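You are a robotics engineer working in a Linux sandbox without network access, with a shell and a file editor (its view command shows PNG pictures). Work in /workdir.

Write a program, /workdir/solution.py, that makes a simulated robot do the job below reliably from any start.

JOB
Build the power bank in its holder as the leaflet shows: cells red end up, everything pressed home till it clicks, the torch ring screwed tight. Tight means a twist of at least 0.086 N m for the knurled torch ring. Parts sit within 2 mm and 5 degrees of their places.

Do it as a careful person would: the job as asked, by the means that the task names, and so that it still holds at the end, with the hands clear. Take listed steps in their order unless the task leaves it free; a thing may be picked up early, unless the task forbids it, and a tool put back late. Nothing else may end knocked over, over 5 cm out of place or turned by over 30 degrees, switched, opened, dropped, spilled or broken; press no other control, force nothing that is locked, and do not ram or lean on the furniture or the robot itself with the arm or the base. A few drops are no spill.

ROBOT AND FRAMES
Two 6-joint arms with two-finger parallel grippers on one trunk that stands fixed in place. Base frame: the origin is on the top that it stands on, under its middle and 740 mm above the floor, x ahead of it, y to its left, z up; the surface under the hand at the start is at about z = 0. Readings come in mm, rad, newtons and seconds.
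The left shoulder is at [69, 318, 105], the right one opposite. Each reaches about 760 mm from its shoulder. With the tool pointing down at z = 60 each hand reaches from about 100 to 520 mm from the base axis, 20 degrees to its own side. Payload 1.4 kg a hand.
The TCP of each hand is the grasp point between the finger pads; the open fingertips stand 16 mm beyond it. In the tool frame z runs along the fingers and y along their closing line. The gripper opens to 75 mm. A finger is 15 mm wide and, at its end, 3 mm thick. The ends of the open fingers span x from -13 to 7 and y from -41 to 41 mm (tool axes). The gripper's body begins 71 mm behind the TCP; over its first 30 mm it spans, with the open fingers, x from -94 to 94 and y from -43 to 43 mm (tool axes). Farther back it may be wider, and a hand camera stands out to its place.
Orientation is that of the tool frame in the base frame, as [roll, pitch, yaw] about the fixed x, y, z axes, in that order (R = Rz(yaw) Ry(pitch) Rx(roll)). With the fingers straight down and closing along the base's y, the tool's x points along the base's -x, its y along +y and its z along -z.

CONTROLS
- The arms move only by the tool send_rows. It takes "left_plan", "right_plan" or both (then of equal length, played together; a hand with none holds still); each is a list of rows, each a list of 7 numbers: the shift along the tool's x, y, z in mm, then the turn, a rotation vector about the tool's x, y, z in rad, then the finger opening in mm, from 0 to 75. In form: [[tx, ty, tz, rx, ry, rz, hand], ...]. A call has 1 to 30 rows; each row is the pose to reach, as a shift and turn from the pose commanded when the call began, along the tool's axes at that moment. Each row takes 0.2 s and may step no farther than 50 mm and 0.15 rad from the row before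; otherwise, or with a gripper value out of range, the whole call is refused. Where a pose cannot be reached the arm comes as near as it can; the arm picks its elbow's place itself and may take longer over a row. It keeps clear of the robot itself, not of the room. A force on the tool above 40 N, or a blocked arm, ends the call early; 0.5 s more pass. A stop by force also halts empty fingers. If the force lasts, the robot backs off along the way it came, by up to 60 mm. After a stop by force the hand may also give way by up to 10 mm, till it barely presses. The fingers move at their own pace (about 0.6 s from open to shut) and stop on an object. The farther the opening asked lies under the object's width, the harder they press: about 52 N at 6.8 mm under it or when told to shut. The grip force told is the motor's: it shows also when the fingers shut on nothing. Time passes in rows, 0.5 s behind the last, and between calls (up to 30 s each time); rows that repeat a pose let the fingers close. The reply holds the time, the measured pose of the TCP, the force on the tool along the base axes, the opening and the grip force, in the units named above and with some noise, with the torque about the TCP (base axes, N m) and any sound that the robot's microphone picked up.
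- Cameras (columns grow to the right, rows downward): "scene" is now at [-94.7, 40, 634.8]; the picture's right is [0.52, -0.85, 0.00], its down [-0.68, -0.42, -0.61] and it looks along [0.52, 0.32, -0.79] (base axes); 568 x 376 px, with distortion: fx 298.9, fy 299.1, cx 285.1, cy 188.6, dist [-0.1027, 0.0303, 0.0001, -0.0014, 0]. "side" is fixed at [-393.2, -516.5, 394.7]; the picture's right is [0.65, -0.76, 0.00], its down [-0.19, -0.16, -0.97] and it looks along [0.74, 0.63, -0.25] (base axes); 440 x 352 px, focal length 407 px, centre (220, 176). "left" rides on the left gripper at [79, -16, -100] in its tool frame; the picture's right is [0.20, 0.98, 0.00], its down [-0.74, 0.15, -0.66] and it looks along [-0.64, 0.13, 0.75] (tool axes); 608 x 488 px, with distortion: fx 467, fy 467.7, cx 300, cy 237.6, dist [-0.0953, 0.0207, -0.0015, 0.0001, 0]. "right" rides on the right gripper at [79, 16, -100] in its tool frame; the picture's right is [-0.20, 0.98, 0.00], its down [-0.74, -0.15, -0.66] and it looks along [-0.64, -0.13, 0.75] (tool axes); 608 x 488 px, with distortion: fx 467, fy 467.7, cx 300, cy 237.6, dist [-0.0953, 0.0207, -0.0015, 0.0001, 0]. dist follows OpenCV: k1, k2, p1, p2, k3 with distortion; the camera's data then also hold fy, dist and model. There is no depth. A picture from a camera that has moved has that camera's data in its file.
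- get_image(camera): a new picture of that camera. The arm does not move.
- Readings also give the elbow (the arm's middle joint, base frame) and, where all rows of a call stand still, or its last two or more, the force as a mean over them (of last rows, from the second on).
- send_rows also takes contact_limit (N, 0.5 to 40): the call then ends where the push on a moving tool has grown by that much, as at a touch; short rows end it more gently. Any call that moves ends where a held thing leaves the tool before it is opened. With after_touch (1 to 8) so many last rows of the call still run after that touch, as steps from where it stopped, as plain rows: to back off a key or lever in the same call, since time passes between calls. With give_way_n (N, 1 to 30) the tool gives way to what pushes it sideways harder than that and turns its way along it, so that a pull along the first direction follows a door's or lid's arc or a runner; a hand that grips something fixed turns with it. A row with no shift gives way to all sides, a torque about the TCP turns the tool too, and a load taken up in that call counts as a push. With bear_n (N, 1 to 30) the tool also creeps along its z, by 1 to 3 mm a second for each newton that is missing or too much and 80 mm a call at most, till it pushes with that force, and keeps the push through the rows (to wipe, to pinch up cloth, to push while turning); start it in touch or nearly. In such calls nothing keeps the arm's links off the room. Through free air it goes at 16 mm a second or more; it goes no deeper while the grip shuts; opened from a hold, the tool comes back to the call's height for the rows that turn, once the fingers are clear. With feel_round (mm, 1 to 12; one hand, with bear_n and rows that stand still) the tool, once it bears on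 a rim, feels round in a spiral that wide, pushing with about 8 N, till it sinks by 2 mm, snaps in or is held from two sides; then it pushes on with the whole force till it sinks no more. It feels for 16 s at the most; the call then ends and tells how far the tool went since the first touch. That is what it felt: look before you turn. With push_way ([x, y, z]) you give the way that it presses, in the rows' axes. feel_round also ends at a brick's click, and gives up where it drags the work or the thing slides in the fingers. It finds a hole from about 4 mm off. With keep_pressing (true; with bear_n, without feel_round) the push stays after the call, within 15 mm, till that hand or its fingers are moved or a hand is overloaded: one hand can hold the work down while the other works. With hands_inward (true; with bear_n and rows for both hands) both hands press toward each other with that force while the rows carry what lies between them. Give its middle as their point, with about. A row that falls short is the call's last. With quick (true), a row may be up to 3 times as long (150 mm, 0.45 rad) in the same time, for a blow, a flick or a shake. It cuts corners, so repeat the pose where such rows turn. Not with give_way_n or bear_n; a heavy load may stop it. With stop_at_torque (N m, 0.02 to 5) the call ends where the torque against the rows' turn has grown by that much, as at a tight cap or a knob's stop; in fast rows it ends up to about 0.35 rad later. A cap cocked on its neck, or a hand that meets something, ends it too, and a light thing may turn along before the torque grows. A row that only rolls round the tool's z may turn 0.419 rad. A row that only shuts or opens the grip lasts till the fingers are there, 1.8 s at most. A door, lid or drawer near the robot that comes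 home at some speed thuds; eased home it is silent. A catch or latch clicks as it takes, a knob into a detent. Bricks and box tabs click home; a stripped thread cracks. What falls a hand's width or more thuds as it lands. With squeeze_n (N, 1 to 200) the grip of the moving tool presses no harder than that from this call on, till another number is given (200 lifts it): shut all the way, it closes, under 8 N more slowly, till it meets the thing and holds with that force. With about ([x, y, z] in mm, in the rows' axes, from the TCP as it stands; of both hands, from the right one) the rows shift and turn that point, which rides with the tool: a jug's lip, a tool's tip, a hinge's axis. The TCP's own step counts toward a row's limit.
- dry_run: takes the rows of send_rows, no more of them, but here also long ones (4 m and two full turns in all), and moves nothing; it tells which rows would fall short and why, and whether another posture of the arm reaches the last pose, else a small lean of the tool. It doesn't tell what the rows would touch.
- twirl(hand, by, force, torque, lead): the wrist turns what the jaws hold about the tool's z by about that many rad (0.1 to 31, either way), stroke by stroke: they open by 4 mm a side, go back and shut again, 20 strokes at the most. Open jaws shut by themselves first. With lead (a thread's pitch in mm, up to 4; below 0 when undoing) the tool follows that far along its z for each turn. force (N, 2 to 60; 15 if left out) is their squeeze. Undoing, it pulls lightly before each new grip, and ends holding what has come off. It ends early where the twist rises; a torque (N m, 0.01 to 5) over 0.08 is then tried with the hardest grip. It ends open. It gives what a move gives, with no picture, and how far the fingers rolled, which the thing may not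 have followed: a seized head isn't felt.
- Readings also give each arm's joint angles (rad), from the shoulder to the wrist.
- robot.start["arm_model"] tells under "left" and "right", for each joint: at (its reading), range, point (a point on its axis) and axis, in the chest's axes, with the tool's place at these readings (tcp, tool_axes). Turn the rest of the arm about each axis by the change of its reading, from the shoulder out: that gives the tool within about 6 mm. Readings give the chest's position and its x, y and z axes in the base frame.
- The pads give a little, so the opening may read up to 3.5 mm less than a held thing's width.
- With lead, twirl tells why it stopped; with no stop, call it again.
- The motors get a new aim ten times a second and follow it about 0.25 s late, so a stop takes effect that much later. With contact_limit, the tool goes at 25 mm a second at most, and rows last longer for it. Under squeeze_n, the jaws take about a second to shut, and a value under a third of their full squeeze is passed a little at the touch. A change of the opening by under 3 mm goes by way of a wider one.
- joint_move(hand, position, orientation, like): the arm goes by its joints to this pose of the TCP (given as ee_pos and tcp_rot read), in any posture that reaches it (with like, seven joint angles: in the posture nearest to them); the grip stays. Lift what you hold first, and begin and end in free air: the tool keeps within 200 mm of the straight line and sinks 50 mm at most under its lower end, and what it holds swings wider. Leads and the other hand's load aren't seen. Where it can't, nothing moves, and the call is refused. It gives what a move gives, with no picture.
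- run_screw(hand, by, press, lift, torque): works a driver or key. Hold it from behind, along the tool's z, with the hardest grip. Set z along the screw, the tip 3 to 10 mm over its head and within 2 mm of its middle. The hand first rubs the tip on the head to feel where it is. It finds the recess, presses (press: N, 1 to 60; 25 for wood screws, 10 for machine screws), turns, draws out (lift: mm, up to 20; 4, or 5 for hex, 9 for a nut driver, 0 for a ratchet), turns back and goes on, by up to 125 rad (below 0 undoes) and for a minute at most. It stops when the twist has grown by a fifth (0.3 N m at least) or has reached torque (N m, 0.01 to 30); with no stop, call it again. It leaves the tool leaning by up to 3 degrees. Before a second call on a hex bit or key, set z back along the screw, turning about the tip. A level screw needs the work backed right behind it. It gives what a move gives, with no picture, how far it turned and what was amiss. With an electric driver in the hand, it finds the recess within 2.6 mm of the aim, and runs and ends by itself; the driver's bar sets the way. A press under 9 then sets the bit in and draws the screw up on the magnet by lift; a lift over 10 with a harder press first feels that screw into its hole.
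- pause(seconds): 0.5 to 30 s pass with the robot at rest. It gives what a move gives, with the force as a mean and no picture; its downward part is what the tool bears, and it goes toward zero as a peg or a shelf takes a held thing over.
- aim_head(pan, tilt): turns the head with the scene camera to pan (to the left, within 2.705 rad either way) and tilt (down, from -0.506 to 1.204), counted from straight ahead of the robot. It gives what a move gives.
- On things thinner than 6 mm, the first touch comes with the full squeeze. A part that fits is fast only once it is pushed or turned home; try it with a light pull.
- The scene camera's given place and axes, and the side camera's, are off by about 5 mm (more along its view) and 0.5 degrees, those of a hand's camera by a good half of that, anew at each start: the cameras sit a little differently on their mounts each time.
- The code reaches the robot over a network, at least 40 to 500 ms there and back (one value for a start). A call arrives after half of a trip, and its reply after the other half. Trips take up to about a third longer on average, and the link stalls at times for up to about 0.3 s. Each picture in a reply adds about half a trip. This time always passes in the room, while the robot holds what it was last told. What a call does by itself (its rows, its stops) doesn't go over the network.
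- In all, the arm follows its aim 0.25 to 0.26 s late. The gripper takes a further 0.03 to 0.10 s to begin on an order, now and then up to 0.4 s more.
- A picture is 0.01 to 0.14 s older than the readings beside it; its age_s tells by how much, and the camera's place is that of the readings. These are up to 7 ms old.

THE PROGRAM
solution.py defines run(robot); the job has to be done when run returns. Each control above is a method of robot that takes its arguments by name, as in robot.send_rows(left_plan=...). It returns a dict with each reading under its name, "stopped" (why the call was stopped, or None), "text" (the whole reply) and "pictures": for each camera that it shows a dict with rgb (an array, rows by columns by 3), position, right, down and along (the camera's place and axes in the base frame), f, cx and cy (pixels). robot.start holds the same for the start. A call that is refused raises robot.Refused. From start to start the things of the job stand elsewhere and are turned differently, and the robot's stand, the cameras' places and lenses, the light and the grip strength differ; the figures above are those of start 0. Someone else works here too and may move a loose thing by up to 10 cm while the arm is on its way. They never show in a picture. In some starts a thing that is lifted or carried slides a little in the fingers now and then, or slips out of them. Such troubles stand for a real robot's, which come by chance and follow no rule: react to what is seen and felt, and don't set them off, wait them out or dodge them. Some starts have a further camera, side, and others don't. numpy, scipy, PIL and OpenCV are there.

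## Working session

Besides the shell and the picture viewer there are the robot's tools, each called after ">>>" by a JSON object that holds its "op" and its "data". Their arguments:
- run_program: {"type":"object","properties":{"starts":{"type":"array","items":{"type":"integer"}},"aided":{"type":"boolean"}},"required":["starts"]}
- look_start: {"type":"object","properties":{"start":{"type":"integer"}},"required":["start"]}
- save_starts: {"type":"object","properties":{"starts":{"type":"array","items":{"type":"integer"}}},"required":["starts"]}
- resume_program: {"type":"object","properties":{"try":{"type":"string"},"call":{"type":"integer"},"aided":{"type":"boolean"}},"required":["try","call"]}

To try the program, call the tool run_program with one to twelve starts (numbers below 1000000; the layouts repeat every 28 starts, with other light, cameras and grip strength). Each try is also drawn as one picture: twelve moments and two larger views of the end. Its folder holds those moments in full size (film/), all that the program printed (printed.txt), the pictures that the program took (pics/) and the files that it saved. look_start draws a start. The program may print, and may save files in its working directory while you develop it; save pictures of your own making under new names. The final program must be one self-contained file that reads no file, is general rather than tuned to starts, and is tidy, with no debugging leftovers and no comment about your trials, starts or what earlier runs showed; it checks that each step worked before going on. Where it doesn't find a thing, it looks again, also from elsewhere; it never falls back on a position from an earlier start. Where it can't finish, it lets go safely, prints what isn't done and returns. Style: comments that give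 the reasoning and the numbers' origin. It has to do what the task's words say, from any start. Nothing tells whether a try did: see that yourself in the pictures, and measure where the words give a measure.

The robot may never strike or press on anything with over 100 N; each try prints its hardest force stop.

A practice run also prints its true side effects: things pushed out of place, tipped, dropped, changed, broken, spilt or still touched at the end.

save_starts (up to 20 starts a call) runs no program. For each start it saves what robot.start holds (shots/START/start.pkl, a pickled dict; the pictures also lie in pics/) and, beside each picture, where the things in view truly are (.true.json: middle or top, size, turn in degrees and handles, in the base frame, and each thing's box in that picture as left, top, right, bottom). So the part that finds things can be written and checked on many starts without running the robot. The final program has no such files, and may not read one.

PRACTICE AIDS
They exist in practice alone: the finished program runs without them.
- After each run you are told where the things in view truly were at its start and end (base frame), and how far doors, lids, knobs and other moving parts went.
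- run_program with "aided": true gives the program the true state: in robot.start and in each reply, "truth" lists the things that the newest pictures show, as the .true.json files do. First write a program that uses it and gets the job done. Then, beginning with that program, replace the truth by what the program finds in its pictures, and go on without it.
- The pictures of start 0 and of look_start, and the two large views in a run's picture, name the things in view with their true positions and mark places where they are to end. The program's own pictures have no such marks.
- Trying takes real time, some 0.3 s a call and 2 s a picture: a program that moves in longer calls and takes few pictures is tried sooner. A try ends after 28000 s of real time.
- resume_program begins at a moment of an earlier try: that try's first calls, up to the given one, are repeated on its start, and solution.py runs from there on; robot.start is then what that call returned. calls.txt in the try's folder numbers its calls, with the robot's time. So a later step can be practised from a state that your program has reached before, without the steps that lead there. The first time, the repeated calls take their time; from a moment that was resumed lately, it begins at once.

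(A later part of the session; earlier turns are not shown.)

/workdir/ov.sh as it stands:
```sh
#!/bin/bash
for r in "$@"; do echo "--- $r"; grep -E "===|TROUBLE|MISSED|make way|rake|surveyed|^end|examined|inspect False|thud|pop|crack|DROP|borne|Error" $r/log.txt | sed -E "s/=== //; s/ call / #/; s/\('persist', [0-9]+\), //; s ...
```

>>> {"op": "run_program", "data": {"starts": [57,58,64,67,70,73,74,76,77,78,79,83]}}

```text
start 57: the program ran to its end; ended at 1885 s after 984 calls; force stops 0; side effects: none; picture: runs/044_start57/film.png
truly, at the start (base frame, mm): blue contact plate middle [361.0, 130.0, 13.0], turned -88.0 degrees; red contact plate middle [435.0, 130.0, 13.0], turned -92.0 degrees; torch reflector middle [240.0, -418.0, 5.0], turned 93.0 degrees; grey cell spacer middle [158.0, 170.0, 5.0], turned -150.0 degrees; lithium cell middle [192.0, -175.0, 37.0], turned -97.0 degrees; lithium cell middle [187.0, -215.0, 37.0], turned -50.0 degrees; lithium cell middle [183.0, -255.0, 37.0], turned -3.0 degrees; lithium cell middle [178.0, -295.0, 37.0], turned 44.0 degrees; lithium cell middle [345.0, -349.0, 33.0], turned -7.0 degrees; lithium cell middle [367.0, -146.0, 33.0], turned 91.0 degrees; lithium cell middle [255.0, -217.0, 37.0], turned 59.0 degrees; lithium cell middle [261.0, -257.0, 37.0], turned 106.0 degrees; lithium cell middle [267.0, -296.0, 37.0], turned 153.0 degrees; lithium cell middle [273.0, -336.0, 37.0], turned -160.0 degrees; orange cell spacer middle [419.0, -235.0, 8.0], turned -94.0 degrees; power bank board middle [192.0, 29.0, 7.0], turned -39.0 degrees
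truly, at the end (base frame, mm): blue contact plate middle [315.0, -70.0, 12.0], turned -90.0 degrees; red contact plate middle [315.0, -70.0, 81.0], turned -91.0 degrees; torch reflector middle [315.0, -70.0, 103.0], turned 153.0 degrees; grey cell spacer middle [315.0, -70.0, 18.0], turned -90.0 degrees; lithium cell middle [326.0, -49.0, 45.0], turned -51.0 degrees; lithium cell middle [325.0, -91.0, 45.0], turned 6.0 degrees; lithium cell middle [305.0, -70.0, 45.0], turned 97.0 degrees; lithium cell middle [304.0, -112.0, 45.0], turned 162.0 degrees; lithium cell middle [304.0, -91.0, 45.0], turned 94.0 degrees; lithium cell middle [326.0, -28.0, 45.0], turned 154.0 degrees; lithium cell middle [326.0, -70.0, 45.0], turned 141.0 degrees; lithium cell middle [325.0, -112.0, 45.0], turned -176.0 degrees; lithium cell middle [305.0, -28.0, 45.0], turned -118.0 degrees; lithium cell middle [305.0, -49.0, 45.0], turned -60.0 degrees; orange cell spacer middle [315.0, -70.0, 78.0], turned -91.0 degrees; power bank board middle [315.0, -70.0, 90.0], turned -91.0 degrees
The power bank is built and the torch ring is tight.

start 58: the program ran to its end; ended at 1192 s after 604 calls; force stops 0; side effects: none; picture: runs/044_start58/film.png
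truly, at the start (base frame, mm): blue contact plate middle [312.0, 569.0, 13.0], turned -72.0 degrees; red contact plate middle [384.0, 589.0, 13.0], turned -76.0 degrees; torch reflector middle [209.0, -44.0, 5.0], turned -111.0 degrees; grey cell spacer middle [92.0, 533.0, 5.0], turned -103.0 degrees; lithium cell middle [130.0, 193.0, 37.0], turned -68.0 degrees; lithium cell middle [145.0, 156.0, 37.0], turned -21.0 degrees; lithium cell middle [160.0, 119.0, 37.0], turned 26.0 degrees; lithium cell middle [175.0, 81.0, 37.0], turned 73.0 degrees; lithium cell middle [355.0, 10.0, 33.0], turned 61.0 degrees; lithium cell middle [445.0, 313.0, 33.0], turned 32.0 degrees; lithium cell middle [444.0, 117.0, 33.0], turned -99.0 degrees; lithium cell middle [315.0, 143.0, 37.0], turned 100.0 degrees; lithium cell middle [317.0, 103.0, 37.0], turned 147.0 degrees; lithium cell middle [318.0, 63.0, 37.0], turned -166.0 degrees; orange cell spacer middle [390.0, 343.0, 8.0], turned -96.0 degrees; power bank board middle [193.0, 471.0, 7.0], turned -4.0 degrees
truly, at the end (base frame, mm): blue contact plate middle [306.0, 330.0, 15.0], turned -90.0 degrees; red contact plate middle [384.0, 589.0, 13.0], turned -76.0 degrees; torch reflector middle [209.0, -44.0, 5.0], turned -111.0 degrees; grey cell spacer middle [92.0, 533.0, 5.0], turned -103.0 degrees; lithium cell middle [130.0, 193.0, 37.0], turned -68.0 degrees; lithium cell middle [145.0, 156.0, 37.0], turned -21.0 degrees; lithium cell middle [160.0, 119.0, 37.0], turned 26.0 degrees; lithium cell middle [175.0, 81.0, 37.0], turned 73.0 degrees; lithium cell middle [355.0, 10.0, 33.0], turned 61.0 degrees; lithium cell middle [445.0, 313.0, 33.0], turned 32.0 degrees; lithium cell middle [444.0, 117.0,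 33.0], turned -99.0 degrees; lithium cell middle [315.0, 143.0, 37.0], turned 100.0 degrees; lithium cell middle [317.0, 103.0, 37.0], turned 147.0 degrees; lithium cell middle [318.0, 63.0, 37.0], turned -166.0 degrees; orange cell spacer middle [390.0, 343.0, 8.0], turned -96.0 degrees; power bank board middle [193.0, 471.0, 7.0], turned -4.0 degrees
Stopped, as no blue contact plate was found. Not done: blue contact plate, grey cell spacer, cell, cell, cell, cell, cell, cell, cell, cell, cell, cell, orange cell spacer, red contact plate, board, sleeve, cover, reflector, torch ring

start 64: the program ran to its end; ended at 978 s after 610 calls; force stops 0; side effects: none; picture: runs/044_start64/film.png
truly, at the start (base frame, mm): blue contact plate middle [361.0, 530.0, 13.0], turned -88.0 degrees; red contact plate middle [435.0, 530.0, 13.0], turned -92.0 degrees; torch reflector middle [351.0, -10.0, 5.0], turned -121.0 degrees; grey cell spacer middle [187.0, 375.0, 5.0], turned -83.0 degrees; lithium cell middle [263.0, 234.0, 37.0], turned -88.0 degrees; lithium cell middle [265.0, 194.0, 37.0], turned -41.0 degrees; lithium cell middle [266.0, 154.0, 37.0], turned 6.0 degrees; lithium cell middle [194.0, 209.0, 33.0], turned 86.0 degrees; lithium cell middle [212.0, 14.0, 33.0], turned -96.0 degrees; lithium cell middle [399.0, 295.0, 33.0], turned -133.0 degrees; lithium cell middle [437.0, 221.0, 33.0], turned -150.0 degrees; lithium cell middle [328.0, 139.0, 37.0], turned 97.0 degrees; lithium cell middle [327.0, 99.0, 37.0], turned 144.0 degrees; lithium cell middle [431.0, -24.0, 33.0], turned 33.0 degrees; orange cell spacer middle [421.0, 121.0, 8.0], turned -120.0 degrees; power bank board middle [216.0, 515.0, 7.0], turned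 58.0 degrees
truly, at the end (base frame, mm): blue contact plate middle [314.0, 330.0, 12.0], turned -90.0 degrees; red contact plate middle [435.0, 530.0, 13.0], turned -92.0 degrees; torch reflector middle [351.0, -10.0, 5.0], turned -121.0 degrees; grey cell spacer middle [315.0, 330.0, 18.0], turned -90.0 degrees; lithium cell middle [325.0, 351.0, 45.0], turned 6.0 degrees; lithium cell middle [325.0, 330.0, 45.0], turned 47.0 degrees; lithium cell middle [326.0, 288.0, 45.0], turned 133.0 degrees; lithium cell middle [327.0, 310.0, 46.0], turned -149.0 degrees; lithium cell middle [304.0, 330.0, 45.0], turned 56.0 degrees; lithium cell middle [325.0, 372.0, 45.0], turned -86.0 degrees; lithium cell middle [216.0, 329.0, 9.0], turned 180.0 degrees; lithium cell middle [304.0, 372.0, 45.0], turned -172.0 degrees; lithium cell middle [304.0, 351.0, 45.0], turned -134.0 degrees; lithium cell middle [304.0, 309.0, 45.0], turned 165.0 degrees; orange cell spacer middle [421.0, 121.0, 8.0], turned -120.0 degrees; power bank board middle [216.0, 515.0, 7.0], turned 58.0 degrees
Stopped, as the robot itself is in the way. Not done: cell, orange cell spacer, red contact plate, board, sleeve, cover, reflector, torch ring

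start 67: the program ran to its end; ended at 2160 s after 1110 calls; force stops 0; side effects: none; picture: runs/044_start67/film.png
truly, at the start (base frame, mm): blue contact plate middle [361.0, 530.0, 13.0], turned -88.0 degrees; red contact plate middle [435.0, 530.0, 13.0], turned -92.0 degrees; torch reflector middle [440.0, -20.0, 5.0], turned 129.0 degrees; grey cell spacer middle [179.0, 549.0, 5.0], turned -155.0 degrees; lithium cell middle [260.0, 195.0, 37.0], turned -90.0 degrees; lithium cell middle [260.0, 155.0, 37.0], turned -43.0 degrees; lithium cell middle [260.0, 115.0, 37.0], turned 4.0 degrees; lithium cell middle [99.0, 106.0, 33.0], turned 93.0 degrees; lithium cell middle [173.0, 19.0, 33.0], turned 171.0 degrees; lithium cell middle [394.0, 330.0, 33.0], turned -81.0 degrees; lithium cell middle [409.0, 136.0, 33.0], turned -1.0 degrees; lithium cell middle [314.0, 104.0, 37.0], turned 101.0 degrees; lithium cell middle [316.0, 64.0, 37.0], turned 148.0 degrees; lithium cell middle [390.0, 54.0, 33.0], turned 37.0 degrees; orange cell spacer middle [197.0, 315.0, 8.0], turned 27.0 degrees; power bank board middle [505.0, 596.0, 11.0], turned 84.0 degrees
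truly, at the end (base frame, mm): blue contact plate middle [315.0, 330.0, 12.0], turned -90.0 degrees; red contact plate middle [315.0, 330.0, 81.0], turned -91.0 degrees; torch reflector middle [315.0, 330.0, 103.0], turned 32.0 degrees; lithium cell middle [326.0, 351.0, 45.0], turned -3.0 degrees; lithium cell middle [325.0, 330.0, 45.0], turned 112.0 degrees; lithium cell middle [325.0, 309.0, 45.0], turned 137.0 degrees; lithium cell middle [304.0, 288.0, 45.0], turned -59.0 degrees; lithium cell middle [304.0, 330.0, 45.0], turned -32.0 degrees; lithium cell middle [326.0, 372.0, 45.0], turned 4.0 degrees; lithium cell middle [305.0, 372.0, 45.0], turned -156.0 degrees; lithium cell middle [325.0, 288.0, 45.0], turned -102.0 degrees; lithium cell middle [305.0, 351.0, 45.0], turned -20.0 degrees; lithium cell middle [304.0, 309.0, 45.0], turned -92.0 degrees; orange cell spacer middle [315.0, 330.0, 78.0], turned 89.0 degrees; power bank board middle [315.0, 330.0, 90.0], turned 89.0 degrees; blue metal sleeve middle [315.0, 330.0, 53.0], turned 90.0 degrees
The power bank is built and the torch ring is tight.

start 70: the program ran to its end; ended at 1721 s after 873 calls; force stops 0; side effects: none; picture: runs/044_start70/film.png
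truly, at the start (base frame, mm): blue contact plate middle [293.0, 569.0, 13.0], turned -82.0 degrees; red contact plate middle [367.0, 576.0, 13.0], turned -86.0 degrees; torch reflector middle [205.0, 258.0, 5.0], turned -45.0 degrees; grey cell spacer middle [174.0, 523.0, 5.0], turned -127.0 degrees; lithium cell middle [277.0, 157.0, 37.0], turned -96.0 degrees; lithium cell middle [272.0, 117.0, 37.0], turned -49.0 degrees; lithium cell middle [268.0, 77.0, 37.0], turned -2.0 degrees; lithium cell middle [263.0, 37.0, 37.0], turned 45.0 degrees; lithium cell middle [75.0, 104.0, 33.0], turned -57.0 degrees; lithium cell middle [416.0, 200.0, 33.0], turned -6.0 degrees; lithium cell middle [394.0, 91.0, 33.0], turned -38.0 degrees; lithium cell middle [337.0, 114.0, 37.0], turned 93.0 degrees; lithium cell middle [333.0, 74.0, 37.0], turned 140.0 degrees; lithium cell middle [467.0, -47.0, 33.0], turned -16.0 degrees; orange cell spacer middle [619.0, 35.0, 8.0], turned 95.0 degrees; power bank board middle [411.0, 290.0, 7.0], turned -100.0 degrees
truly, at the end (base frame, mm): blue contact plate middle [315.0, 330.0, 12.0], turned -90.0 degrees; red contact plate middle [315.0, 330.0, 81.0], turned -91.0 degrees; torch reflector middle [315.0, 330.0, 103.0], turned 102.0 degrees; lithium cell middle [326.0, 372.0, 45.0], turned 10.0 degrees; lithium cell middle [325.0, 309.0, 45.0], turned 51.0 degrees; lithium cell middle [325.0, 288.0, 45.0], turned 164.0 degrees; lithium cell middle [304.0, 288.0, 45.0], turned -114.0 degrees; lithium cell middle [304.0, 330.0, 45.0], turned 74.0 degrees; lithium cell middle [326.0, 351.0, 45.0], turned -171.0 degrees; lithium cell middle [305.0, 351.0, 45.0], turned -172.0 degrees; lithium cell middle [325.0, 330.0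, 45.0], turned -99.0 degrees; lithium cell middle [305.0, 372.0, 45.0], turned -17.0 degrees; lithium cell middle [304.0, 309.0, 45.0], turned 165.0 degrees; orange cell spacer middle [315.0, 330.0, 78.0], turned -91.0 degrees; power bank board middle [315.0, 330.0, 90.0], turned -90.0 degrees; blue metal sleeve middle [315.0, 330.0, 53.0], turned -90.0 degrees
The power bank is built and the torch ring is tight.

start 73: the program ran to its end; ended at 1135 s after 705 calls; force stops 0; side effects: none; picture: runs/044_start73/film.png
truly, at the start (base frame, mm): blue contact plate middle [350.0, 647.0, 13.0], turned -84.0 degrees; red contact plate middle [423.0, 652.0, 13.0], turned -88.0 degrees; torch reflector middle [157.0, 379.0, 5.0], turned 61.0 degrees; grey cell spacer middle [114.0, 490.0, 5.0], turned 30.0 degrees; lithium cell middle [277.0, 344.0, 33.0], turned 142.0 degrees; lithium cell middle [235.0, 225.0, 37.0], turned -67.0 degrees; lithium cell middle [219.0, 188.0, 37.0], turned -20.0 degrees; lithium cell middle [203.0, 152.0, 37.0], turned 27.0 degrees; lithium cell middle [91.0, 122.0, 33.0], turned 54.0 degrees; lithium cell middle [408.0, 385.0, 33.0], turned -161.0 degrees; lithium cell middle [480.0, 379.0, 33.0], turned 56.0 degrees; lithium cell middle [320.0, 177.0, 37.0], turned 95.0 degrees; lithium cell middle [318.0, 137.0, 37.0], turned 142.0 degrees; lithium cell middle [316.0, 98.0, 37.0], turned -171.0 degrees; orange cell spacer middle [398.0, 222.0, 8.0], turned -74.0 degrees; power bank board middle [199.0, 683.0, 7.0], turned -86.0 degrees
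truly, at the end (base frame, mm): blue contact plate middle [315.0, 430.0, 12.0], turned -90.0 degrees; red contact plate middle [315.0, 430.0, 81.0], turned -91.0 degrees; torch reflector middle [315.0, 430.0, 103.0], turned -98.0 degrees; lithium cell middle [326.0, 472.0, 45.0], turned -139.0 degrees; lithium cell middle [326.0, 430.0, 45.0], turned 48.0 degrees; lithium cell middle [325.0, 388.0, 45.0], turned 91.0 degrees; lithium cell middle [305.0, 472.0, 45.0], turned 164.0 degrees; lithium cell middle [304.0, 388.0, 45.0], turned -149.0 degrees; lithium cell middle [326.0, 451.0, 45.0], turned -25.0 degrees; lithium cell middle [304.0, 409.0, 45.0], turned -120.0 degrees; lithium cell middle [325.0, 409.0, 45.0], turned -165.0 degrees; lithium cell middle [305.0, 451.0, 45.0], turned -126.0 degrees; lithium cell middle [304.0, 430.0, 45.0], turned -42.0 degrees; orange cell spacer middle [315.0, 430.0, 78.0], turned 89.0 degrees; power bank board middle [315.0, 430.0, 90.0], turned -90.0 degrees; blue metal sleeve middle [315.0, 430.0, 53.0], turned -91.0 degrees
The power bank is built and the torch ring is tight.

start 74: the program ran to its end; ended at 2239 s after 1314 calls; force stops 0; side effects: none; picture: runs/044_start74/film.png
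truly, at the start (base frame, mm): blue contact plate middle [307.0, 226.0, 13.0], turned -122.0 degrees; red contact plate middle [369.0, 185.0, 13.0], turned -126.0 degrees; torch reflector middle [163.0, -415.0, 5.0], turned -138.0 degrees; grey cell spacer middle [208.0, -37.0, 5.0], turned -16.0 degrees; lithium cell middle [278.0, -201.0, 37.0], turned -91.0 degrees; lithium cell middle [277.0, -241.0, 37.0], turned -44.0 degrees; lithium cell middle [277.0, -281.0, 37.0], turned 3.0 degrees; lithium cell middle [276.0, -321.0, 37.0], turned 50.0 degrees; lithium cell middle [212.0, -359.0, 33.0], turned -1.0 degrees; lithium cell middle [545.0, -155.0, 33.0], turned 12.0 degrees; lithium cell middle [389.0, -211.0, 37.0], turned 29.0 degrees; lithium cell middle [374.0, -248.0, 37.0], turned 76.0 degrees; lithium cell middle [359.0, -286.0, 37.0], turned 123.0 degrees; lithium cell middle [344.0, -323.0, 37.0], turned 170.0 degrees; orange cell spacer middle [133.0, -184.0, 8.0], turned 79.0 degrees; power bank board middle [430.0, 143.0, 16.0], turned -122.0 degrees
truly, at the end (base frame, mm): blue contact plate middle [315.0, -70.0, 12.0], turned 89.0 degrees; red contact plate middle [315.0, -70.0, 81.0], turned 90.0 degrees; torch reflector middle [315.0, -70.0, 103.0], turned -16.0 degrees; grey cell spacer middle [315.0, -70.0, 18.0], turned 90.0 degrees; lithium cell middle [326.0, -28.0, 45.0], turned -40.0 degrees; lithium cell middle [325.0, -70.0, 45.0], turned 49.0 degrees; lithium cell middle [305.0, -28.0, 45.0], turned 103.0 degrees; lithium cell middle [304.0, -70.0, 45.0], turned 145.0 degrees; lithium cell middle [304.0, -112.0, 45.0], turned 92.0 degrees; lithium cell middle [304.0, -91.0, 45.0], turned 100.0 degrees; lithium cell middle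 [326.0, -49.0, 45.0], turned 103.0 degrees; lithium cell middle [325.0, -91.0, 45.0], turned 156.0 degrees; lithium cell middle [325.0, -112.0, 45.0], turned -165.0 degrees; lithium cell middle [305.0, -49.0, 45.0], turned -96.0 degrees; orange cell spacer middle [315.0, -70.0, 78.0], turned 90.0 degrees; power bank board middle [315.0, -70.0, 90.0], turned 90.0 degrees
The power bank is built and the torch ring is tight.

start 76: the program ran to its end; ended at 1643 s after 976 calls; force stops 0; side effects: none; picture: runs/044_start76/film.png
truly, at the start (base frame, mm): blue contact plate middle [347.0, 116.0, 13.0], turned -74.0 degrees; red contact plate middle [419.0, 135.0, 13.0], turned -78.0 degrees; torch reflector middle [442.0, -296.0, 5.0], turned 102.0 degrees; grey cell spacer middle [179.0, 179.0, 5.0], turned 123.0 degrees; lithium cell middle [252.0, -216.0, 37.0], turned -121.0 degrees; lithium cell middle [231.0, -250.0, 37.0], turned -74.0 degrees; lithium cell middle [210.0, -284.0, 37.0], turned -27.0 degrees; lithium cell middle [189.0, -318.0, 37.0], turned 20.0 degrees; lithium cell middle [311.0, -421.0, 33.0], turned -59.0 degrees; lithium cell middle [374.0, -231.0, 37.0], turned -2.0 degrees; lithium cell middle [516.0, -148.0, 33.0], turned 119.0 degrees; lithium cell middle [365.0, -310.0, 37.0], turned 92.0 degrees; lithium cell middle [360.0, -350.0, 37.0], turned 139.0 degrees; lithium cell middle [356.0, -390.0, 37.0], turned -174.0 degrees; orange cell spacer middle [177.0, 29.0, 8.0], turned 126.0 degrees; power bank board middle [512.0, 117.0, 10.0], turned -165.0 degrees
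truly, at the end (base frame, mm): blue contact plate middle [315.0, -70.0, 12.0], turned -91.0 degrees; red contact plate middle [315.0, -70.0, 81.0], turned -90.0 degrees; torch reflector middle [315.0, -70.0, 103.0], turned 131.0 degrees; grey cell spacer middle [315.0, -70.0, 18.0], turned 90.0 degrees; lithium cell middle [326.0, -28.0, 45.0], turned -56.0 degrees; lithium cell middle [325.0, -70.0, 45.0], turned -2.0 degrees; lithium cell middle [325.0, -91.0, 45.0], turned 57.0 degrees; lithium cell middle [305.0, -49.0, 45.0], turned 147.0 degrees; lithium cell middle [304.0, -91.0, 45.0], turned 56.0 degrees; lithium cell middle [326.0, -49.0, 45.0], turned 75.0 degrees; lithium cell middle [304.0, -112.0, 45.0], turned -170.0 degrees; lithium cell middle [325.0, -112.0, 45.0], turned -177.0 degrees; lithium cell middle [305.0, -28.0, 45.0], turned -123.0 degrees; lithium cell middle [304.0, -70.0, 45.0], turned -68.0 degrees; orange cell spacer middle [315.0, -70.0, 78.0], turned 90.0 degrees; power bank board middle [315.0, -70.0, 90.0], turned -90.0 degrees
The power bank is built and the torch ring is tight.

start 77: the program ran to its end; ended at 1230 s after 727 calls; force stops 0; side effects: none; picture: runs/044_start77/film.png
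truly, at the start (base frame, mm): blue contact plate middle [319.0, 662.0, 13.0], turned -71.0 degrees; red contact plate middle [390.0, 683.0, 13.0], turned -75.0 degrees; grey cell spacer middle [201.0, 466.0, 5.0], turned 100.0 degrees; lithium cell middle [257.0, 317.0, 37.0], turned -120.0 degrees; lithium cell middle [237.0, 282.0, 37.0], turned -73.0 degrees; lithium cell middle [217.0, 248.0, 37.0], turned -26.0 degrees; lithium cell middle [197.0, 213.0, 37.0], turned 21.0 degrees; lithium cell middle [334.0, 72.0, 33.0], turned 150.0 degrees; lithium cell middle [408.0, 413.0, 33.0], turned -105.0 degrees; lithium cell middle [510.0, 171.0, 33.0], turned -12.0 degrees; lithium cell middle [317.0, 222.0, 37.0], turned 98.0 degrees; lithium cell middle [317.0, 182.0, 37.0], turned 145.0 degrees; lithium cell middle [461.0, 176.0, 33.0], turned -54.0 degrees; orange cell spacer middle [393.0, 309.0, 8.0], turned -74.0 degrees; power bank board middle [536.0, 517.0, 7.0], turned 91.0 degrees; blue metal sleeve middle [508.0, 114.0, 40.0], turned 3.0 degrees
truly, at the end (base frame, mm): blue contact plate middle [315.0, 430.0, 12.0], turned -90.0 degrees; red contact plate middle [315.0, 430.0, 81.0], turned -91.0 degrees; torch reflector middle [315.0, 430.0, 103.0], turned -69.0 degrees; grey cell spacer middle [315.0, 430.0, 18.0], turned 90.0 degrees; lithium cell middle [326.0, 472.0, 45.0], turned -36.0 degrees; lithium cell middle [326.0, 430.0, 45.0], turned 6.0 degrees; lithium cell middle [325.0, 409.0, 45.0], turned 97.0 degrees; lithium cell middle [305.0, 451.0, 45.0], turned 143.0 degrees; lithium cell middle [305.0, 430.0, 45.0], turned -20.0 degrees; lithium cell middle [326.0, 451.0, 45.0], turned 40.0 degrees; lithium cell middle [325.0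, 388.0, 45.0], turned -170.0 degrees; lithium cell middle [305.0, 472.0, 45.0], turned -101.0 degrees; lithium cell middle [304.0, 409.0, 45.0], turned -53.0 degrees; orange cell spacer middle [315.0, 430.0, 78.0], turned 89.0 degrees; power bank board middle [315.0, 430.0, 90.0], turned 89.0 degrees; blue metal sleeve middle [315.0, 430.0, 53.0], turned 90.0 degrees
The power bank is built and the torch ring is tight.

start 78: the program ran to its end; ended at 1756 s after 975 calls; force stops 0; side effects: none; picture: runs/044_start78/film.png
truly, at the start (base frame, mm): blue contact plate middle [365.0, 592.0, 13.0], turned -88.0 degrees; red contact plate middle [439.0, 592.0, 13.0], turned -92.0 degrees; torch reflector middle [158.0, 234.0, 5.0], turned 6.0 degrees; grey cell spacer middle [217.0, 493.0, 5.0], turned 43.0 degrees; lithium cell middle [265.0, 351.0, 33.0], turned -96.0 degrees; lithium cell middle [252.0, 265.0, 37.0], turned -47.0 degrees; lithium cell middle [249.0, 225.0, 37.0], turned 0.0 degrees; lithium cell middle [246.0, 185.0, 37.0], turned 47.0 degrees; lithium cell middle [271.0, 85.0, 33.0], turned -158.0 degrees; lithium cell middle [534.0, 400.0, 33.0], turned -117.0 degrees; lithium cell middle [366.0, 311.0, 33.0], turned -137.0 degrees; lithium cell middle [315.0, 218.0, 37.0], turned 94.0 degrees; lithium cell middle [312.0, 178.0, 37.0], turned 141.0 degrees; lithium cell middle [309.0, 138.0, 37.0], turned -172.0 degrees; orange cell spacer middle [438.0, 252.0, 8.0], turned 98.0 degrees; power bank board middle [121.0, 641.0, 7.0], turned 35.0 degrees
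truly, at the end (base frame, mm): blue contact plate middle [315.0, 430.0, 12.0], turned -90.0 degrees; red contact plate middle [439.0, 592.0, 13.0], turned -92.0 degrees; torch reflector middle [158.0, 234.0, 5.0], turned 6.0 degrees; grey cell spacer middle [315.0, 430.0, 18.0], turned 90.0 degrees; lithium cell middle [326.0, 472.0, 45.0], turned -21.0 degrees; lithium cell middle [326.0, 430.0, 45.0], turned 52.0 degrees; lithium cell middle [326.0, 384.0, 46.0], turned 100.0 degrees; lithium cell middle [305.0, 471.0, 45.0], turned 168.0 degrees; lithium cell middle [305.0, 409.0, 45.0], turned -23.0 degrees; lithium cell middle [305.0, 388.0, 45.0], turned -40.0 degrees; lithium cell middle [326.0, 451.0, 45.0], turned -50.0 degrees; lithium cell middle [326.0, 409.0, 45.0], turned -174.0 degrees; lithium cell middle [305.0, 450.0, 45.0], turned -119.0 degrees; lithium cell middle [305.0, 430.0, 45.0], turned -50.0 degrees; orange cell spacer middle [214.0, 428.0, 8.0], turned -89.0 degrees; power bank board middle [121.0, 641.0, 7.0], turned 35.0 degrees
Stopped, as the orange cell spacer does not go in. Not done: orange cell spacer, red contact plate, board, sleeve, cover, reflector, torch ring

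start 79: the program ran to its end; ended at 870 s after 525 calls; force stops 0; side effects: none; picture: runs/044_start79/film.png
truly, at the start (base frame, mm): blue contact plate middle [318.0, 231.0, 13.0], turned -85.0 degrees; red contact plate middle [392.0, 234.0, 13.0], turned -89.0 degrees; torch reflector middle [582.0, -287.0, 5.0], turned -154.0 degrees; grey cell spacer middle [212.0, 244.0, 5.0], turned -61.0 degrees; lithium cell middle [192.0, 7.0, 37.0], turned -122.0 degrees; lithium cell middle [171.0, -27.0, 37.0], turned -75.0 degrees; lithium cell middle [150.0, -61.0, 37.0], turned -28.0 degrees; lithium cell middle [129.0, -95.0, 37.0], turned 19.0 degrees; lithium cell middle [251.0, -206.0, 33.0], turned 41.0 degrees; lithium cell middle [472.0, -5.0, 33.0], turned -17.0 degrees; lithium cell middle [500.0, -160.0, 33.0], turned -80.0 degrees; lithium cell middle [347.0, -147.0, 37.0], turned 98.0 degrees; lithium cell middle [347.0, -187.0, 37.0], turned 145.0 degrees; lithium cell middle [426.0, -273.0, 33.0], turned -133.0 degrees; orange cell spacer middle [222.0, 114.0, 8.0], turned 104.0 degrees; power bank board middle [474.0, 294.0, 12.0], turned -34.0 degrees
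truly, at the end (base frame, mm): blue contact plate middle [315.0, 30.0, 12.0], turned -90.0 degrees; red contact plate middle [392.0, 234.0, 13.0], turned -89.0 degrees; torch reflector middle [582.0, -287.0, 5.0], turned -154.0 degrees; grey cell spacer middle [315.0, 30.0, 18.0], turned -90.0 degrees; lithium cell middle [327.0, -12.0, 45.0], turned -116.0 degrees; lithium cell middle [326.0, 8.0, 45.0], turned -63.0 degrees; lithium cell middle [326.0, 30.0, 45.0], turned -27.0 degrees; lithium cell middle [326.0, 51.0, 45.0], turned 24.0 degrees; lithium cell middle [394.0, -9.0, 33.0], turned 56.0 degrees; lithium cell middle [472.0, -5.0, 33.0], turned -14.0 degrees; lithium cell middle [233.0, -30.0, 33.0], turned -36.0 degrees; lithium cell middle [326.0, 71.0, 45.0], turned 161.0 degrees; lithium cell middle [309.0, 76.0, 48.0], turned -147.0 degrees; lithium cell middle [308.0, -17.0, 48.0], turned -166.0 degrees; orange cell spacer middle [222.0, 114.0, 8.0], turned 104.0 degrees; power bank board middle [474.0, 294.0, 12.0], turned -34.0 degrees
Stopped, as something is in the hand's way. Not done: cell, cell, cell, cell, cell, orange cell spacer, red contact plate, board, sleeve, cover, reflector, torch ring

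start 83: the program ran to its end; ended at 1413 s after 954 calls; force stops 0; side effects: none; picture: runs/044_start83/film.png
truly, at the start (base frame, mm): blue contact plate middle [384.0, 51.0, 13.0], turned -87.0 degrees; red contact plate middle [458.0, 53.0, 13.0], turned -91.0 degrees; torch reflector middle [119.0, -386.0, 5.0], turned 69.0 degrees; grey cell spacer middle [169.0, -123.0, 5.0], turned 35.0 degrees; lithium cell middle [244.0, -222.0, 37.0], turned -91.0 degrees; lithium cell middle [243.0, -262.0, 37.0], turned -44.0 degrees; lithium cell middle [243.0, -302.0, 37.0], turned 3.0 degrees; lithium cell middle [242.0, -342.0, 37.0], turned 50.0 degrees; lithium cell middle [168.0, -468.0, 33.0], turned 31.0 degrees; lithium cell middle [339.0, -210.0, 33.0], turned -23.0 degrees; lithium cell middle [325.0, -297.0, 37.0], turned 56.0 degrees; lithium cell middle [329.0, -337.0, 37.0], turned 103.0 degrees; lithium cell middle [333.0, -377.0, 37.0], turned 150.0 degrees; lithium cell middle [336.0, -417.0, 37.0], turned -163.0 degrees; orange cell spacer middle [431.0, -383.0, 8.0], turned -96.0 degrees; power bank board middle [193.0, 91.0, 7.0], turned 162.0 degrees
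truly, at the end (base frame, mm): blue contact plate middle [315.0, -120.0, 12.0], turned -91.0 degrees; red contact plate middle [315.0, -120.0, 81.0], turned -91.0 degrees; torch reflector middle [315.0, -120.0, 103.0], turned 168.0 degrees; grey cell spacer middle [315.0, -120.0, 18.0], turned 90.0 degrees; lithium cell middle [326.0, -78.0, 45.0], turned -40.0 degrees; lithium cell middle [326.0, -99.0, 45.0], turned 49.0 degrees; lithium cell middle [325.0, -141.0, 45.0], turned 93.0 degrees; lithium cell middle [305.0, -78.0, 45.0], turned 152.0 degrees; lithium cell middle [304.0, -162.0, 45.0], turned 178.0 degrees; lithium cell middle [325.0, -162.0, 45.0], turned -132.0 degrees; lithium cell middle [325.0, -120.0, 45.0], turned 146.0 degrees; lithium cell middle [305.0, -99.0, 45.0], turned -175.0 degrees; lithium cell middle [305.0, -120.0, 45.0], turned -119.0 degrees; lithium cell middle [304.0, -141.0, 45.0], turned -51.0 degrees; orange cell spacer middle [315.0, -120.0, 78.0], turned -91.0 degrees; power bank board middle [315.0, -120.0, 90.0], turned -90.0 degrees
The power bank is built and the torch ring is tight.
```

```bash
cd /workdir && ls runs | tail -14 && ./ov.sh runs/044_start58 runs/044_start64 | cut -c1-2000
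```

```text
043_start4
043_start41
044_start57
044_start58
044_start64
044_start67
044_start70
044_start73
044_start74
044_start76
044_start77
044_start78
044_start79
044_start83
--- runs/044_start58
 surveyed [1, 1, 1, 1, 1, 1, 1, 2, 10, 0, 1, 1]|blue t 170 #92|TROUBLE the fingers missed the blue | inspect False [311.77 329.83 15.56 8.39 8.7 88.88] moved [0. 0. 0.] things 21|2x surveyed [0]| surveyed [1]| inspect False [304.45 329.06 13.29 5.21 4.93 89.51] moved [0. 0. 0.] things 21|5x surveyed [0]|TROUBLE no blue was found |5x surveyed [0]|TROUBLE no blue was found |end 604 calls 1406 s, cpu 273|
--- runs/044_start64
 surveyed [1, 1, 1, 1, 1, 1, 1, 2, 10, 0, 1, 1]|blue t 141 #85|grey t 210 #131|cell t 241 #155|cell t 274 #179|cell t 306 #201|cell t 339 #224|cell t 381 #251|cell t 418 #276|cell t 458 #304|TROUBLE row 9 left hand: the held thing left the tool| examined lying cell 1.0 [482.36 291.25 8.52] [482.36 291.25 0. 0. 0. 11.93] []|cell t 531 #357|cell t 571 #384|cell t 625 #417| examined lying cell 1.0 [482.23 291.65 8.75] [482.23 291.65 0. 0. 0. 12.11] []| make way lying cell| examined lying cell 1.0 [482.74 291.82 6.64] [482.74 291.82 0. 0. 0. 12.03] []| examined lying cell 1.0 [213.28 329.42 9.46] [213.28 329.42 0.46 0. 0. 89.75] []|TROUBLE the robot itself is in the way | examined lying cell 1.0 [219.39 330.07 9.4 ] [219.39 330.07 0.4 0. 0. 89.97] []|TROUBLE the robot itself is in the way | examined lying cell 1.0 [217.92 329.56 9.01] [217.92 329.56 0.01 0. 0. 90.25] []|TROUBLE the robot itself is in the way | examined lying cell 1.0 [218.19 330.13 8.95] [218.19 330.13 0. 0. 0. 89.88] []|TROUBLE the robot itself is in the way | examined lying cell 1.0 [218.22 329.11 9.12] [218.22 329.11 0.12 0. 0. 90.21] []|TROUBLE the robot itself is in the way |end 610 calls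 1341 s, cpu 193|
```

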